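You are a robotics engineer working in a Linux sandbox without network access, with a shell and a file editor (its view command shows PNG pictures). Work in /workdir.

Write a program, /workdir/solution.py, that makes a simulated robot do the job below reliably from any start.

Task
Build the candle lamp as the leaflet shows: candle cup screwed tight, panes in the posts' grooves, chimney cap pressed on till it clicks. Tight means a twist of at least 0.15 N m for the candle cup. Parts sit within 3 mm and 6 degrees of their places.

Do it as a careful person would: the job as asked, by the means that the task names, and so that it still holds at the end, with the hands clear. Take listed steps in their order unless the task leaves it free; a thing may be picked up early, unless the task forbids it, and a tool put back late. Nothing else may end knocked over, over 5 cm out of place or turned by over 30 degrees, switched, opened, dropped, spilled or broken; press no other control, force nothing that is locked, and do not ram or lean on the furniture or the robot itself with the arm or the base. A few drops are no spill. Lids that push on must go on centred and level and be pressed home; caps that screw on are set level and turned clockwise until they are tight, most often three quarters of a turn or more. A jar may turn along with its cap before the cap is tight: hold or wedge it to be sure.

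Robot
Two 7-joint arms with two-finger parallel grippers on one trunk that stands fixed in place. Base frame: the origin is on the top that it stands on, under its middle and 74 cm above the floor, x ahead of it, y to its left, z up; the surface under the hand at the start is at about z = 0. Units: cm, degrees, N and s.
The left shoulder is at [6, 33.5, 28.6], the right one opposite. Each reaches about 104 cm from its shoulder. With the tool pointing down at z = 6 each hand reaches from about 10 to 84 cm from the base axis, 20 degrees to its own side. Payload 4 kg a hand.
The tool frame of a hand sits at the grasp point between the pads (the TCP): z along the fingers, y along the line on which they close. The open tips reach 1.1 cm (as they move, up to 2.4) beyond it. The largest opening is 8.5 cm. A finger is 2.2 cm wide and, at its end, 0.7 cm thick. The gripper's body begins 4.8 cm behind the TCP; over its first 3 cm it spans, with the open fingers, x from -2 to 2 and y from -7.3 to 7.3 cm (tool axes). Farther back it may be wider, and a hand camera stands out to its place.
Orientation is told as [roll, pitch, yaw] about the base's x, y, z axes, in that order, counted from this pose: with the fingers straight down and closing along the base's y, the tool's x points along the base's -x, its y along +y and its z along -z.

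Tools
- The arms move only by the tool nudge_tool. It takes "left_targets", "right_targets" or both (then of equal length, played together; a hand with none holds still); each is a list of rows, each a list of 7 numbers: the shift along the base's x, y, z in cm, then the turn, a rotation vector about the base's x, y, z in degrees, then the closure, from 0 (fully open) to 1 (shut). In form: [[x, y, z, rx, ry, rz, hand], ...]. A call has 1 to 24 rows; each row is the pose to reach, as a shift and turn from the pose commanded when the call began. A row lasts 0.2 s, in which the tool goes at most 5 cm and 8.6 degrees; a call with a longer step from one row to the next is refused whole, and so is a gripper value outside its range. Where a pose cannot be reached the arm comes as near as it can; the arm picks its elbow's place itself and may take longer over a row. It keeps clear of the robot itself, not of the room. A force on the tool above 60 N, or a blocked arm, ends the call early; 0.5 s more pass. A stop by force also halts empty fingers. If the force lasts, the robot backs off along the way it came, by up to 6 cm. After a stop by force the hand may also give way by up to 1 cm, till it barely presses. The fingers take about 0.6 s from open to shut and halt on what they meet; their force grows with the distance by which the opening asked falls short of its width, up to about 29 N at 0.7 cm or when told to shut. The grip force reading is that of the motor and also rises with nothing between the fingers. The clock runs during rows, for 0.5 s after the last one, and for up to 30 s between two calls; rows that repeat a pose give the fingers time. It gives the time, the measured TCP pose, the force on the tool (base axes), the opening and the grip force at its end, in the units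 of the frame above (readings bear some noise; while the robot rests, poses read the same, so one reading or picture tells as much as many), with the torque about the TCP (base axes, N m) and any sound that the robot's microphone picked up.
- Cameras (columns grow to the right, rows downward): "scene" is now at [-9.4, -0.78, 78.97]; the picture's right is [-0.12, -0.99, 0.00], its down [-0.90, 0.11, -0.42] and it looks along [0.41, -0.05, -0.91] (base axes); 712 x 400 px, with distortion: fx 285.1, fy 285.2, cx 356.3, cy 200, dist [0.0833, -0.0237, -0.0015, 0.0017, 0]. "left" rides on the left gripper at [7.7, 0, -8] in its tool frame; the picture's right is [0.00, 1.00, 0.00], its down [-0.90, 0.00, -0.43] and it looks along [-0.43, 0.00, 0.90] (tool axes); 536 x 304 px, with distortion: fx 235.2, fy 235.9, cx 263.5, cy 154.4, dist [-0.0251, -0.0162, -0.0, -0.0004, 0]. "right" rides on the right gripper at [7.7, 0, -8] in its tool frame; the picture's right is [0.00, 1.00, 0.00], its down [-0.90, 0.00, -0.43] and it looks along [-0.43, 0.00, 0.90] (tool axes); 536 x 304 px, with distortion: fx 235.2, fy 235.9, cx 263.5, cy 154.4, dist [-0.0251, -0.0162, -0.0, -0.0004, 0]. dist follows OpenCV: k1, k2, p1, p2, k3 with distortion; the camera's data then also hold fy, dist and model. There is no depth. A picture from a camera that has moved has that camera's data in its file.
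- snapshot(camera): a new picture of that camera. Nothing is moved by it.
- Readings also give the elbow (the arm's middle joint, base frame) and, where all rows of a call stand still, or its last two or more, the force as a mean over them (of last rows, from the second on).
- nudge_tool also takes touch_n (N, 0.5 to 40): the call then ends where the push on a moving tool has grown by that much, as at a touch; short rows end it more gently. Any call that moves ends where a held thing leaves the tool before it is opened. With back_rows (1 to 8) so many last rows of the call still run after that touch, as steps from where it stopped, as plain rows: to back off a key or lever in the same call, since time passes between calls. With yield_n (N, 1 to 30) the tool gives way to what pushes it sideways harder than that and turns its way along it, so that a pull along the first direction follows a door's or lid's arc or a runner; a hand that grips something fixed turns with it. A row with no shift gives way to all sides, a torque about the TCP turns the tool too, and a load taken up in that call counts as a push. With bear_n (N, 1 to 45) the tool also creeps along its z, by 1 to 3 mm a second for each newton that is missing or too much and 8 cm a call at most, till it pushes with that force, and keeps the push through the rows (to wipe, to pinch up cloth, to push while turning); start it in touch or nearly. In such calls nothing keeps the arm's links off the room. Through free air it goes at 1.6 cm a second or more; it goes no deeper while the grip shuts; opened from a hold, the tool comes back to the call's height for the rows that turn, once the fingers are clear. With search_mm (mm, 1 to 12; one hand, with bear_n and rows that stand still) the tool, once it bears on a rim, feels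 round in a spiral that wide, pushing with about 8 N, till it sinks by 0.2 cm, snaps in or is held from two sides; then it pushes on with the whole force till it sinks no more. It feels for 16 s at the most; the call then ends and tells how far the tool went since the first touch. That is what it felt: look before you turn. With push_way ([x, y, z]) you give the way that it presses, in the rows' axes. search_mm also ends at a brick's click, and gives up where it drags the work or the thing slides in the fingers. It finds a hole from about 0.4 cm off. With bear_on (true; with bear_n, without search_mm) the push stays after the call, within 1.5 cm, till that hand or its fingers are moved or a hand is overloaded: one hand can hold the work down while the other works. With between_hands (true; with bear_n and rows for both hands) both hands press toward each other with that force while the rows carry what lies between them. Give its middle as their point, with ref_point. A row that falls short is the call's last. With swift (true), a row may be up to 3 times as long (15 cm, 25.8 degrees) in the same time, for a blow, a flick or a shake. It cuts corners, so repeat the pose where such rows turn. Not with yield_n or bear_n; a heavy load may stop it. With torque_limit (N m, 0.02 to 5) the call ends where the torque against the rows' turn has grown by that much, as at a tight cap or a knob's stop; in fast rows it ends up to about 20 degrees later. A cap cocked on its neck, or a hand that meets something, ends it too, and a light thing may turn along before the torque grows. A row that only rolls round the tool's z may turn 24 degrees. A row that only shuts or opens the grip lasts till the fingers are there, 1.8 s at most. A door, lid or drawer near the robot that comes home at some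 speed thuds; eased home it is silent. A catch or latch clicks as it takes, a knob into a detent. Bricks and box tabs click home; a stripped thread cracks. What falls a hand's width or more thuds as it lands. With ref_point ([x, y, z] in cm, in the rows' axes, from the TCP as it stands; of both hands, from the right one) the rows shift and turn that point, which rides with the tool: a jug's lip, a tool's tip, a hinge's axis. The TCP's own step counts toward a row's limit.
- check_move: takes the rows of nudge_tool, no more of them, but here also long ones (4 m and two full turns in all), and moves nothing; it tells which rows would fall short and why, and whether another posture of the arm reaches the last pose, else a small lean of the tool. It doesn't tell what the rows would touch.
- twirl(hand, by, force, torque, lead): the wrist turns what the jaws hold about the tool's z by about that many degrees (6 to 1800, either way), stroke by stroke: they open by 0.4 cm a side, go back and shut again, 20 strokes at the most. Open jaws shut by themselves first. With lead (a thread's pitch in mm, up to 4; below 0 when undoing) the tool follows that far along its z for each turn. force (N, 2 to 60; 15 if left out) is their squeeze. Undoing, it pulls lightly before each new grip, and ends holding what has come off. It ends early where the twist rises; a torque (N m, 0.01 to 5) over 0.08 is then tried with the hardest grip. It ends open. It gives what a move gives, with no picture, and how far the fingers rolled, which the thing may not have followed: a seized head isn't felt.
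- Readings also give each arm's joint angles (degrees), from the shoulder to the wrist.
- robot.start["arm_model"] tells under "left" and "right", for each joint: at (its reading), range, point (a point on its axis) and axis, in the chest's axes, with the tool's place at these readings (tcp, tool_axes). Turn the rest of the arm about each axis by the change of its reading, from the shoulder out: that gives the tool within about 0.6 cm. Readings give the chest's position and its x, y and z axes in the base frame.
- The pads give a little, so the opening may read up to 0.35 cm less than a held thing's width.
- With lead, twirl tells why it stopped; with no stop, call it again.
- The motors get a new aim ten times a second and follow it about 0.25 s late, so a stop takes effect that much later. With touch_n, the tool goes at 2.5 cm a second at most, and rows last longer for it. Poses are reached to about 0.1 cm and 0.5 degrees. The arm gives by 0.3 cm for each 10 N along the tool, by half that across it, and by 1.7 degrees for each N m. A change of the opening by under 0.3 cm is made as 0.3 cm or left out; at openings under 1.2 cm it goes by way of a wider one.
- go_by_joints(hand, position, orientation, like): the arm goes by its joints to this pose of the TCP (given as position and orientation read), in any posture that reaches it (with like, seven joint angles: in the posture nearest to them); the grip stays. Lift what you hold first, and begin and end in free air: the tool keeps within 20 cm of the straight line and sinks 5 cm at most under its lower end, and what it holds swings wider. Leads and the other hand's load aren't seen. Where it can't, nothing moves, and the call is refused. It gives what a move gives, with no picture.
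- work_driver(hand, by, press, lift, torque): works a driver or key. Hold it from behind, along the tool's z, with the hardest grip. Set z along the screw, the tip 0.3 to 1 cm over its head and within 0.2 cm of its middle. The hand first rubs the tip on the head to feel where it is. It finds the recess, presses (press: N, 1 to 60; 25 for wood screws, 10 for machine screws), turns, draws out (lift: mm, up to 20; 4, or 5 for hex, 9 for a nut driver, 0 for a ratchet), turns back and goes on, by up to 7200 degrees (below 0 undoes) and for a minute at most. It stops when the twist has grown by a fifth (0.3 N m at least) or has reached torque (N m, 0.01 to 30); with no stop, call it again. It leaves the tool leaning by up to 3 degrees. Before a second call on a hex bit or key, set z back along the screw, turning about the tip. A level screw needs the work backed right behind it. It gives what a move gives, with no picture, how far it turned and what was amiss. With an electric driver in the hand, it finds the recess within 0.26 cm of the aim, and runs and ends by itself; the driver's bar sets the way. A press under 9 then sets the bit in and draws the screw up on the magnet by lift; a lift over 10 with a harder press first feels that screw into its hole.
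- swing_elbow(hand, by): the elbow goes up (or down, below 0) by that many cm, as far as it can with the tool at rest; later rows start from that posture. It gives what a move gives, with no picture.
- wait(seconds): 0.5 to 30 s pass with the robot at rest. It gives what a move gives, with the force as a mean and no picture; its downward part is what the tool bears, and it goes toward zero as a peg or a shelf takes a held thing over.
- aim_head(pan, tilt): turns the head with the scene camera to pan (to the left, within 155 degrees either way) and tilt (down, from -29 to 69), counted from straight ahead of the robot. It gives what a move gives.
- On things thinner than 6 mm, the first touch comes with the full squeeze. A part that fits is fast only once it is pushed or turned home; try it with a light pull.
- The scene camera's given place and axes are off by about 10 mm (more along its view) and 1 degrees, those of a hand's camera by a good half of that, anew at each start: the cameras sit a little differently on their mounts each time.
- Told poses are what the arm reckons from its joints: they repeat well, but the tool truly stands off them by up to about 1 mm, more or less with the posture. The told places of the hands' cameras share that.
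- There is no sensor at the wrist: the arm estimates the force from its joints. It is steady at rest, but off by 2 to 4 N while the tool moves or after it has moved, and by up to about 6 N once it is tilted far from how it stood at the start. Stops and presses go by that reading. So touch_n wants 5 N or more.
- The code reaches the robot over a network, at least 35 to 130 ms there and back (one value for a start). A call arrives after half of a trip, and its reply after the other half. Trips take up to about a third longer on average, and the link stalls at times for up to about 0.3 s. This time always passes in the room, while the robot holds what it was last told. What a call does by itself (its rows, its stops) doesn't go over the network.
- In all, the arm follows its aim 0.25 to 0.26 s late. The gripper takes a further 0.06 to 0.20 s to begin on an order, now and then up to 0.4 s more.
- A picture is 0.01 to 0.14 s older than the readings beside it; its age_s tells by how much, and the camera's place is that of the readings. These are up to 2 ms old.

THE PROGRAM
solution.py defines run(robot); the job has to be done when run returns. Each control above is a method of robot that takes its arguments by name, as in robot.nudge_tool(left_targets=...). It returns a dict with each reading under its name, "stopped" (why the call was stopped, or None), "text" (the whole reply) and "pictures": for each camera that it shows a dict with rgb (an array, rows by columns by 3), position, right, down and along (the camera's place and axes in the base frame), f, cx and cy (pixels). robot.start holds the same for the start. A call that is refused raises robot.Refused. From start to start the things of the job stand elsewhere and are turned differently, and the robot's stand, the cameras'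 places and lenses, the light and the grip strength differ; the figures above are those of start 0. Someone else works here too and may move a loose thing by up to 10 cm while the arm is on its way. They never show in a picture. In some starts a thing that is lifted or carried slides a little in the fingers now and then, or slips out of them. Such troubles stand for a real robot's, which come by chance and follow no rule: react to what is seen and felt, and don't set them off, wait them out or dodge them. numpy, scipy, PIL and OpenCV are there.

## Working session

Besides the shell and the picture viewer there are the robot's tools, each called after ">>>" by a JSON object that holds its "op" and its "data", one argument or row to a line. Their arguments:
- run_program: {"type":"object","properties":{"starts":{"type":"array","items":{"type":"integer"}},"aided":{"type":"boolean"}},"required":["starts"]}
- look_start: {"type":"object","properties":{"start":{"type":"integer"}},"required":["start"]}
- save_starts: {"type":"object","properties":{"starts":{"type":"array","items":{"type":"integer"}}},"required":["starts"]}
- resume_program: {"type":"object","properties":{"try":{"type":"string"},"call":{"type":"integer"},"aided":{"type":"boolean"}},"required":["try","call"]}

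Start 0 reads:
t: 0.0
left_position: [44.23, 12.71, 26.27]
left_orientation: [0.0, 0.0, 0.1]
left_contact_force: [0.0, 0.0, 0.0]
left_wrist_torque: [0.0, 0.0, 0.0]
left_grip_width: 8.53
left_finger_force: 0.0
left_joint angles: [0.9, 24.0, -39.2, 90.5, 15.8, 71.1, 137.2]
left_elbow: [22.81, 33.41, 67.2]
right_position: [42.17, -18.18, 34.09]
right_orientation: [0.0, -0.1, 0.1]
right_contact_force: [0.0, 0.0, 0.0]
right_wrist_torque: [0.0, 0.0, 0.0]
right_grip_width: 8.53
right_finger_force: 0.0
right_joint angles: [-14.8, 16.7, -49.5, 86.7, 12.7, 82.3, 144.9]
right_elbow: [17.0, -36.7, 69.01]
chest position: [0.01, -0.01, 28.58]
chest axes: [[1.0, -0.0002, 0.0], [0.0002, 1.0, 0.0], [0.0, 0.0, 1.0]]
head pan, tilt: [-6.8, 65.4]
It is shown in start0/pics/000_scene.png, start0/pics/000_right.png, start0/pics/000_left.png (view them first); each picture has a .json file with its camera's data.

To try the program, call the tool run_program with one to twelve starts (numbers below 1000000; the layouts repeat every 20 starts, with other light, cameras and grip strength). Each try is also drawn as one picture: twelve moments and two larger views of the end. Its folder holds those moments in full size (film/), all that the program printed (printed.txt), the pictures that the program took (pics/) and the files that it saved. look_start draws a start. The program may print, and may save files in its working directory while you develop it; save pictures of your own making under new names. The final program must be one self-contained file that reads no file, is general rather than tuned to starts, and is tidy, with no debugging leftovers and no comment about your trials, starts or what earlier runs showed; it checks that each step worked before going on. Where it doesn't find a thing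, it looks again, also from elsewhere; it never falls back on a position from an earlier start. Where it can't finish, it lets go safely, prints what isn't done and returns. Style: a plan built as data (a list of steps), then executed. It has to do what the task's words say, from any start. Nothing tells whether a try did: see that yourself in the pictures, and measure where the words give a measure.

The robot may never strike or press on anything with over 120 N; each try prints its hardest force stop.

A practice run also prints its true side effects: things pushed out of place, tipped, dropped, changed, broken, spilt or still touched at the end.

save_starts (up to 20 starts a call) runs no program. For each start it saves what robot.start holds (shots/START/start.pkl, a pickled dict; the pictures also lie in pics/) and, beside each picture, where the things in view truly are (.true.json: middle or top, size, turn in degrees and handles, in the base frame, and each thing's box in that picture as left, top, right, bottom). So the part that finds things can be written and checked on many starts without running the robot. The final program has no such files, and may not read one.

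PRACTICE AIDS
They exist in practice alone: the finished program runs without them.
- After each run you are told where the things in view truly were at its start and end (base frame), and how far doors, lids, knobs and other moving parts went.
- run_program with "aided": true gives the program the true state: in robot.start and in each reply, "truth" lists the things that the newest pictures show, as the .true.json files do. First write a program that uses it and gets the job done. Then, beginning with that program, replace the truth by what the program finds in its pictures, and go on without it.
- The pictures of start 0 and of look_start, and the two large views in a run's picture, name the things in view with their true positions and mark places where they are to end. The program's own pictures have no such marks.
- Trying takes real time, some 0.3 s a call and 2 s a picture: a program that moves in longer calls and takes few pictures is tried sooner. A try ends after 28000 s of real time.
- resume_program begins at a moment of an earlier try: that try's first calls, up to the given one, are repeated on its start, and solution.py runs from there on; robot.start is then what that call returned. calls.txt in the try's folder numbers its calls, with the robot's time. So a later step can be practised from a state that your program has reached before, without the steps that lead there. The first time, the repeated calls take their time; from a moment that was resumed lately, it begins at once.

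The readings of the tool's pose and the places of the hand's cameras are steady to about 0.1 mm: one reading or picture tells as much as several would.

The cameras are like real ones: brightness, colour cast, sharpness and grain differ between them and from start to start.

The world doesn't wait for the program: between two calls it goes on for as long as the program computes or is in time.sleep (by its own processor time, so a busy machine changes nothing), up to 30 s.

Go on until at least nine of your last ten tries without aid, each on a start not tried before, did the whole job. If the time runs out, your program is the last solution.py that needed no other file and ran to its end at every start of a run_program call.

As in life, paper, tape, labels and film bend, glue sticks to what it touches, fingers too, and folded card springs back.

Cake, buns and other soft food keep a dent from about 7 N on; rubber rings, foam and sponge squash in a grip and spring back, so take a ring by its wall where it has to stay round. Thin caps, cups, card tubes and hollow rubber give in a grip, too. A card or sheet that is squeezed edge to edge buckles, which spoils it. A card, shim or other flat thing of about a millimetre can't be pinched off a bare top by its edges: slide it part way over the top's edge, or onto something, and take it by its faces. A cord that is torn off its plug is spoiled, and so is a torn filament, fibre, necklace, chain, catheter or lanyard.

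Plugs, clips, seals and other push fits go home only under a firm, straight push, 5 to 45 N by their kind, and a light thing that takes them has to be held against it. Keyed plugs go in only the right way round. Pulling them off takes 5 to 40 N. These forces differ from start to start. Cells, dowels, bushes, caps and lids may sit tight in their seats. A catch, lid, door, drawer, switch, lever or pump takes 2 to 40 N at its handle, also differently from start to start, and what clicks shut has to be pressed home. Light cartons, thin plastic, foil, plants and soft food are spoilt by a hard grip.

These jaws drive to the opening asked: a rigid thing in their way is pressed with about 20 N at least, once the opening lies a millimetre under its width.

```bash
cd /workdir; ls -laR . | head -50; cat start0/pics/*.json; nproc; free -g; python3 -V
```

```text
.:
total 16
drwxr-xr-x  4 agent agent 4096 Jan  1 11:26 .
drwxr-xr-x 22 root  root  4096 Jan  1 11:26 ..
drwxr-xr-x  2 agent agent 4096 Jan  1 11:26 pics
drwxr-xr-x  3 agent agent 4096 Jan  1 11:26 start0

./pics:
total 8
drwxr-xr-x 2 agent agent 4096 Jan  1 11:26 .
drwxr-xr-x 4 agent agent 4096 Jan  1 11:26 ..

./start0:
total 12
drwxr-xr-x 3 agent agent 4096 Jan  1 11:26 .
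drwxr-xr-x 4 agent agent 4096 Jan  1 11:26 ..
drwxr-xr-x 2 agent agent 4096 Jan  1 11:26 pics

./start0/pics:
total 948
drwxr-xr-x 2 agent agent   4096 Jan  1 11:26 .
drwxr-xr-x 3 agent agent   4096 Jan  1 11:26 ..
-rw-r--r-- 1 agent agent    271 Jan  1  1970 000_left.json
-rw-r--r-- 1 agent agent 274477 Jan  1  1970 000_left.png
-rw-r--r-- 1 agent agent    272 Jan  1  1970 000_right.json
-rw-r--r-- 1 agent agent 257671 Jan  1  1970 000_right.png
-rw-r--r-- 1 agent agent    273 Jan  1  1970 000_scene.json
-rw-r--r-- 1 agent agent 410820 Jan  1  1970 000_scene.png
{"position": [36.51, 12.73, 34.29], "right": [-0.0036, 1.0, -0.0022], "down": [0.902, 0.0041, 0.4317], "along": [0.4317, -0.0004, -0.9021], "f": 235.2, "cx": 263.5, "cy": 154.4, "fy": 235.9, "dist": [-0.0251, -0.0162, -0.0, -0.0004, 0], "model": "radial", "age_s": 0.111}{"position": [34.43, -18.17, 42.17], "right": [-0.0043, 1.0, -0.0015], "down": [0.9016, 0.0044, 0.4325], "along": [0.4325, 0.0005, -0.9016], "f": 235.2, "cx": 263.5, "cy": 154.4, "fy": 235.9, "dist": [-0.0251, -0.0162, -0.0, -0.0004, 0], "model": "radial", "age_s": 0.107}{"position": [-9.4, -0.78, 78.97], "right": [-0.1188, -0.9929, 0.0], "down": [-0.9026, 0.108, -0.4167], "along": [0.4137, -0.0495, -0.9091], "f": 285.1, "cx": 356.3, "cy": 200.0, "fy": 285.2, "dist": [0.0833, -0.0237, -0.0015, 0.0017, 0], "model": "radial", "age_s": 0.091}2
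               total        used        free      shared  buff/cache   available
Mem:               3           0           3           0           0           3
Swap:              0           0           0
Python 3.13.15
```

View /workdir/start0/pics/000_scene.png

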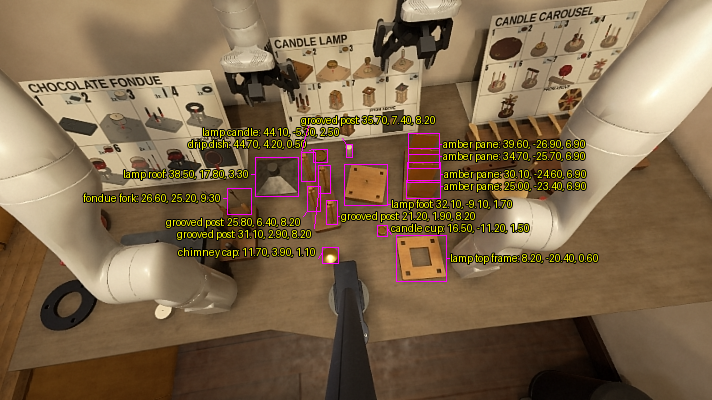

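View /workdir/start0/pics/000_right.png

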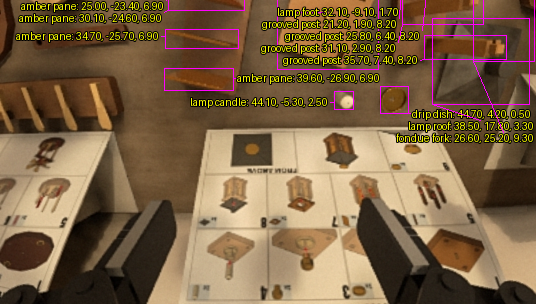

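View /workdir/start0/pics/000_left.png

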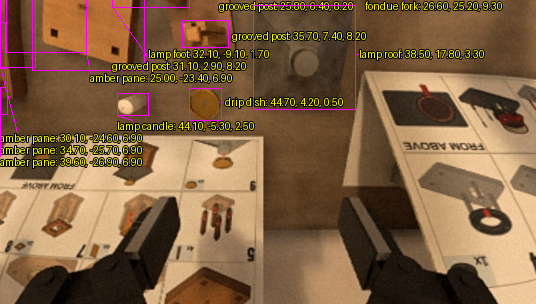

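>>> {"op": "save_starts", "data": {
  "starts": [0,1,2,3,4,5,6,7,8,9,10,11,12,13,14,15,16,17,18,19]
}}

```text
shots/0: start.pkl, pics/000_scene.true.json, pics/000_right.true.json, pics/000_left.true.json
shots/1: start.pkl, pics/000_scene.true.json, pics/000_right.true.json, pics/000_left.true.json
shots/2: start.pkl, pics/000_scene.true.json, pics/000_right.true.json, pics/000_left.true.json
shots/3: start.pkl, pics/000_scene.true.json, pics/000_right.true.json, pics/000_left.true.json
shots/4: start.pkl, pics/000_scene.true.json, pics/000_right.true.json, pics/000_left.true.json
shots/5: start.pkl, pics/000_scene.true.json, pics/000_right.true.json, pics/000_left.true.json
shots/6: start.pkl, pics/000_scene.true.json, pics/000_right.true.json, pics/000_left.true.json
shots/7: start.pkl, pics/000_scene.true.json, pics/000_right.true.json, pics/000_left.true.json
shots/8: start.pkl, pics/000_scene.true.json, pics/000_right.true.json, pics/000_left.true.json
shots/9: start.pkl, pics/000_scene.true.json, pics/000_right.true.json, pics/000_left.true.json
shots/10: start.pkl, pics/000_scene.true.json, pics/000_right.true.json, pics/000_left.true.json
shots/11: start.pkl, pics/000_scene.true.json, pics/000_right.true.json, pics/000_left.true.json
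shots/12: start.pkl, pics/000_scene.true.json, pics/000_right.true.json, pics/000_left.true.json
shots/13: start.pkl, pics/000_scene.true.json, pics/000_right.true.json, pics/000_left.true.json
shots/14: start.pkl, pics/000_scene.true.json, pics/000_right.true.json, pics/000_left.true.json
shots/15: start.pkl, pics/000_scene.true.json, pics/000_right.true.json, pics/000_left.true.json
shots/16: start.pkl, pics/000_scene.true.json, pics/000_right.true.json, pics/000_left.true.json
shots/17: start.pkl, pics/000_scene.true.json, pics/000_right.true.json, pics/000_left.true.json
shots/18: start.pkl, pics/000_scene.true.json, pics/000_right.true.json, pics/000_left.true.json
shots/19: start.pkl, pics/000_scene.true.json, pics/000_right.true.json, pics/000_left.true.json
```

```bash
cd /workdir; ls -R shots/0; cat shots/0/pics/000_scene.true.json; python3 -c "
import pickle
d=pickle.load(open('shots/0/start.pkl','rb'))
for k,v in d.items():
    if k=='pictures':
        for c,p in v.items(): print(c,{a:(b if a!='rgb' else b.shape) for a,b in p.items()})
    else: print(k,repr(v))
"
```

```text
shots/0:
pics
start.pkl

shots/0/pics:
000_left.json
000_left.png
000_left.true.json
000_right.json
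000_right.png
000_right.true.json
000_scene.json
000_scene.png
000_scene.true.json
{"time_s": 0.0, "things": [{"name": "lamp foot", "centre": [32.1, -9.1, 1.7], "size": [11.4, 11.4, 3.3], "yaw": -107.0, "tilt": 0, "foot_top_z": [0.0, 3.3], "box": [344, 164, 387, 205]}, {"name": "drip dish", "centre": [44.7, 4.2, 0.5], "size": [4.5, 4.5, 0.9], "yaw": -7.0, "tilt": 0, "foot_top_z": [0.0, 0.9], "box": [313, 149, 327, 162]}, {"name": "lamp candle", "centre": [44.1, -5.3, 2.5], "size": [2.0, 2.0, 5.0], "yaw": -101.0, "tilt": 0, "foot_top_z": [0.0, 5.0], "box": [346, 144, 352, 157]}, {"name": "grooved post", "centre": [21.2, 1.9, 8.2], "size": [1.8, 1.8, 13.7], "yaw": 96.0, "tilt": 0, "foot_top_z": [1.3, 15.0], "box": [326, 200, 337, 224]}, {"name": "grooved post", "centre": [25.8, 6.4, 8.2], "size": [1.8, 1.8, 13.7], "yaw": -174.0, "tilt": 0, "foot_top_z": [1.3, 15.0], "box": [307, 186, 320, 211]}, {"name": "grooved post", "centre": [31.1, 2.9, 8.2], "size": [1.8, 1.8, 13.7], "yaw": 96.0, "tilt": 0, "foot_top_z": [1.3, 15.0], "box": [318, 165, 330, 193]}, {"name": "grooved post", "centre": [35.7, 7.4, 8.2], "size": [1.8, 1.8, 13.7], "yaw": 96.0, "tilt": 0, "foot_top_z": [1.3, 15.0], "box": [301, 152, 315, 181]}, {"name": "amber pane", "centre": [25.0, -23.4, 6.9], "size": [7.1, 0.3, 11.3], "yaw": -103.0, "tilt": 1, "foot_top_z": [1.2, 12.5], "box": [406, 180, 440, 198]}, {"name": "amber pane", "centre": [30.1, -24.6, 6.9], "size": [7.1, 0.3, 11.3], "yaw": -103.0, "tilt": 1, "foot_top_z": [1.2, 12.5], "box": [407, 162, 440, 182]}, {"name": "amber pane", "centre": [34.7, -25.7, 6.9], "size": [7.1, 0.3, 11.3], "yaw": -103.0, "tilt": 1, "foot_top_z": [1.2, 12.5], "box": [408, 148, 439, 168]}, {"name": "amber pane", "centre": [39.6, -26.9, 6.9], "size": [7.1, 0.3, 11.3], "yaw": -103.0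, "tilt": 1, "foot_top_z": [1.2, 12.5], "box": [408, 133, 439, 154]}, {"name": "lamp top frame", "centre": [8.2, -20.4, 0.6], "size": [11.4, 11.4, 1.2], "yaw": -93.0, "tilt": 0, "foot_top_z": [0.0, 1.2], "box": [396, 235, 446, 281]}, {"name": "lamp roof", "centre": [38.5, 17.8, 3.3], "size": [12.4, 12.4, 6.6], "yaw": -92.0, "tilt": 0, "foot_top_z": [0.0, 6.6], "box": [255, 157, 298, 196]}, {"name": "candle cup", "centre": [16.5, -11.2, 1.5], "size": [2.7, 2.7, 3.0], "yaw": -1.0, "tilt": 0, "foot_top_z": [0.0, 3.0], "box": [377, 225, 387, 236]}, {"name": "chimney cap", "centre": [11.7, 3.9, 1.1], "size": [4.4, 4.4, 2.1], "yaw": 47.0, "tilt": 0, "foot_top_z": [0.0, 2.1], "box": [322, 247, 338, 263]}, {"name": "fondue fork", "centre": [26.6, 25.2, 9.3], "size": [1.1, 1.1, 16.2], "yaw": -90.0, "tilt": 0, "foot_top_z": [1.2, 17.4], "box": [227, 188, 251, 214]}]}stopped None
text 't: 0.0\nleft_position: [44.23, 12.71, 26.27]\nleft_orientation: [0.0, 0.0, 0.1]\nleft_contact_force: [0.0, 0.0, 0.0]\nleft_wrist_torque: [0.0, 0.0, 0.0]\nleft_grip_width: 8.53\nleft_finger_force: 0.0\nleft_joint angles: [0.9, 24.0, -39.2, 90.5, 15.8, 71.1, 137.2]\nleft_elbow: [22.81, 33.41, 67.2]\nright_position: [42.17, -18.18, 34.09]\nright_orientation: [0.0, -0.1, 0.1]\nright_contact_force: [0.0, 0.0, 0.0]\nright_wrist_torque: [0.0, 0.0, 0.0]\nright_grip_width: 8.53\nright_finger_force: 0.0\nright_joint angles: [-14.8, 16.7, -49.5, 86.7, 12.7, 82.3, 144.9]\nright_elbow: [17.0, -36.7, 69.01]\nchest position: [0.01, -0.01, 28.58]\nchest axes: [[1.0, -0.0002, 0.0], [0.0002, 1.0, 0.0], [0.0, 0.0, 1.0]]\nhead pan, tilt: [-6.8, 65.4]'
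t 0.0
left_position [44.23, 12.71, 26.27]
left_orientation [0.0, 0.0, 0.1]
left_contact_force [0.0, 0.0, 0.0]
left_wrist_torque [0.0, 0.0, 0.0]
left_grip_width 8.53
left_finger_force 0.0
left_joint angles [0.9, 24.0, -39.2, 90.5, 15.8, 71.1, 137.2]
left_elbow [22.81, 33.41, 67.2]
right_position [42.17, -18.18, 34.09]
right_orientation [0.0, -0.1, 0.1]
right_contact_force [0.0, 0.0, 0.0]
right_wrist_torque [0.0, 0.0, 0.0]
right_grip_width 8.53
right_finger_force 0.0
right_joint angles [-14.8, 16.7, -49.5, 86.7, 12.7, 82.3, 144.9]
right_elbow [17.0, -36.7, 69.01]
chest position [0.01, -0.01, 28.58]
chest axes [[1.0, -0.0002, 0.0], [0.0002, 1.0, 0.0], [0.0, 0.0, 1.0]]
head pan, tilt [-6.8, 65.4]
scene {'position': array([-9.4 , -0.78, 78.97]), 'right': array([-0.1188, -0.9929,  0.    ]), 'down': array([-0.9026,  0.108 , -0.4167]), 'along': array([ 0.4137, -0.0495, -0.9091]), 'f': 285.1, 'cx': 356.3, 'cy': 200.0, 'fy': 285.2, 'dist': array([ 0.0833, -0.0237, -0.0015,  0.0017,  0.    ]), 'model': 'radial', 'age_s': 0.091, 'rgb': (400, 712, 3)}
right {'position': array([ 34.43, -18.17,  42.17]), 'right': array([-0.0043,  1.    , -0.0015]), 'down': array([0.9016, 0.0044, 0.4325]), 'along': array([ 4.325e-01,  5.000e-04, -9.016e-01]), 'f': 235.2, 'cx': 263.5, 'cy': 154.4, 'fy': 235.9, 'dist': array([-0.0251, -0.0162, -0.    , -0.0004,  0.    ]), 'model': 'radial', 'age_s': 0.107, 'rgb': (304, 536, 3)}
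left {'position': array([36.51, 12.73, 34.29]), 'right': array([-0.0036,  1.    , -0.0022]), 'down': array([0.902 , 0.0041, 0.4317]), 'along': array([ 4.317e-01, -4.000e-04, -9.021e-01]), 'f': 235.2, 'cx': 263.5, 'cy': 154.4, 'fy': 235.9, 'dist': array([-0.0251, -0.0162, -0.    , -0.0004,  0.    ]), 'model': 'radial', 'age_s': 0.111, 'rgb': (304, 536, 3)}
arm_model {'left': {'at': [0.86, 23.99, -39.17, 90.46, 15.76, 71.13, 137.19], 'range': [[-175.0, 175.0], [-126.0, 126.0], [-175.0, 175.0], [2.0, 145.0], [-175.0, 175.0], [-117.0, 117.0], [-175.0, 175.0]], 'point': [[6.0, 33.0, -12.83], [6.01, 33.54, 0.0], [14.57, 34.05, 19.22], [22.75, 33.43, 38.61], [36.87, 19.56, 32.05], [44.22, 12.74, 28.63], [44.22, 12.72, 11.88]], 'axis': [[0.0, 0.0, -1.0], [0.0151, 0.9999, 0.0], [0.4066, -0.0061, 0.9136], [0.5887, 0.7665, -0.2568], [0.6954, -0.6422, -0.3227], [0.6785, 0.7346, 0.0003], [0.0008, -0.0003, -1.0]], 'slides': [False, False, False, False, False, False, False], 'tcp': [44.23, 12.72, -2.32], 'tool_axes': [[-1.0, -0.0015, -0.0008], [-0.0015, 1.0, -0.0003], [0.0008, -0.0003, -1.0]]}, 'right': {'at': [-14.78, 16.66, -49.52, 86.74, 12.75, 82.34, 144.89], 'range': [[-175.0, 175.0], [-126.0, 126.0], [-175.0, 175.0], [2.0, 145.0], [-175.0, 175.0], [-117.0, 117.0], [-175.0, 175.0]], 'point': [[6.0, -33.0, -12.83], [5.86, -33.52, 0.0], [11.53, -35.67, 20.16], [17.02, -36.69, 40.45], [33.55, -24.26, 37.86], [42.12, -18.19, 36.47], [42.15, -18.16, 19.72]], 'axis': [[0.0, 0.0, 1.0], [0.2551, 0.9669, 0.0], [-0.2771, 0.0731, -0.958], [-0.539, 0.8136, 0.218], [-0.8099, -0.5717, 0.1312], [-0.5768, 0.8169, -0.0008], [-0.0022, -0.0006, 1.0]], 'slides': [False, False, False, False, False, False, False], 'tcp': [42.18, -18.16, 5.52], 'tool_axes': [[-1.0, -0.002, -0.0022], [-0.002, 1.0, 0.0006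], [0.0022, 0.0006, -1.0]]}}
```

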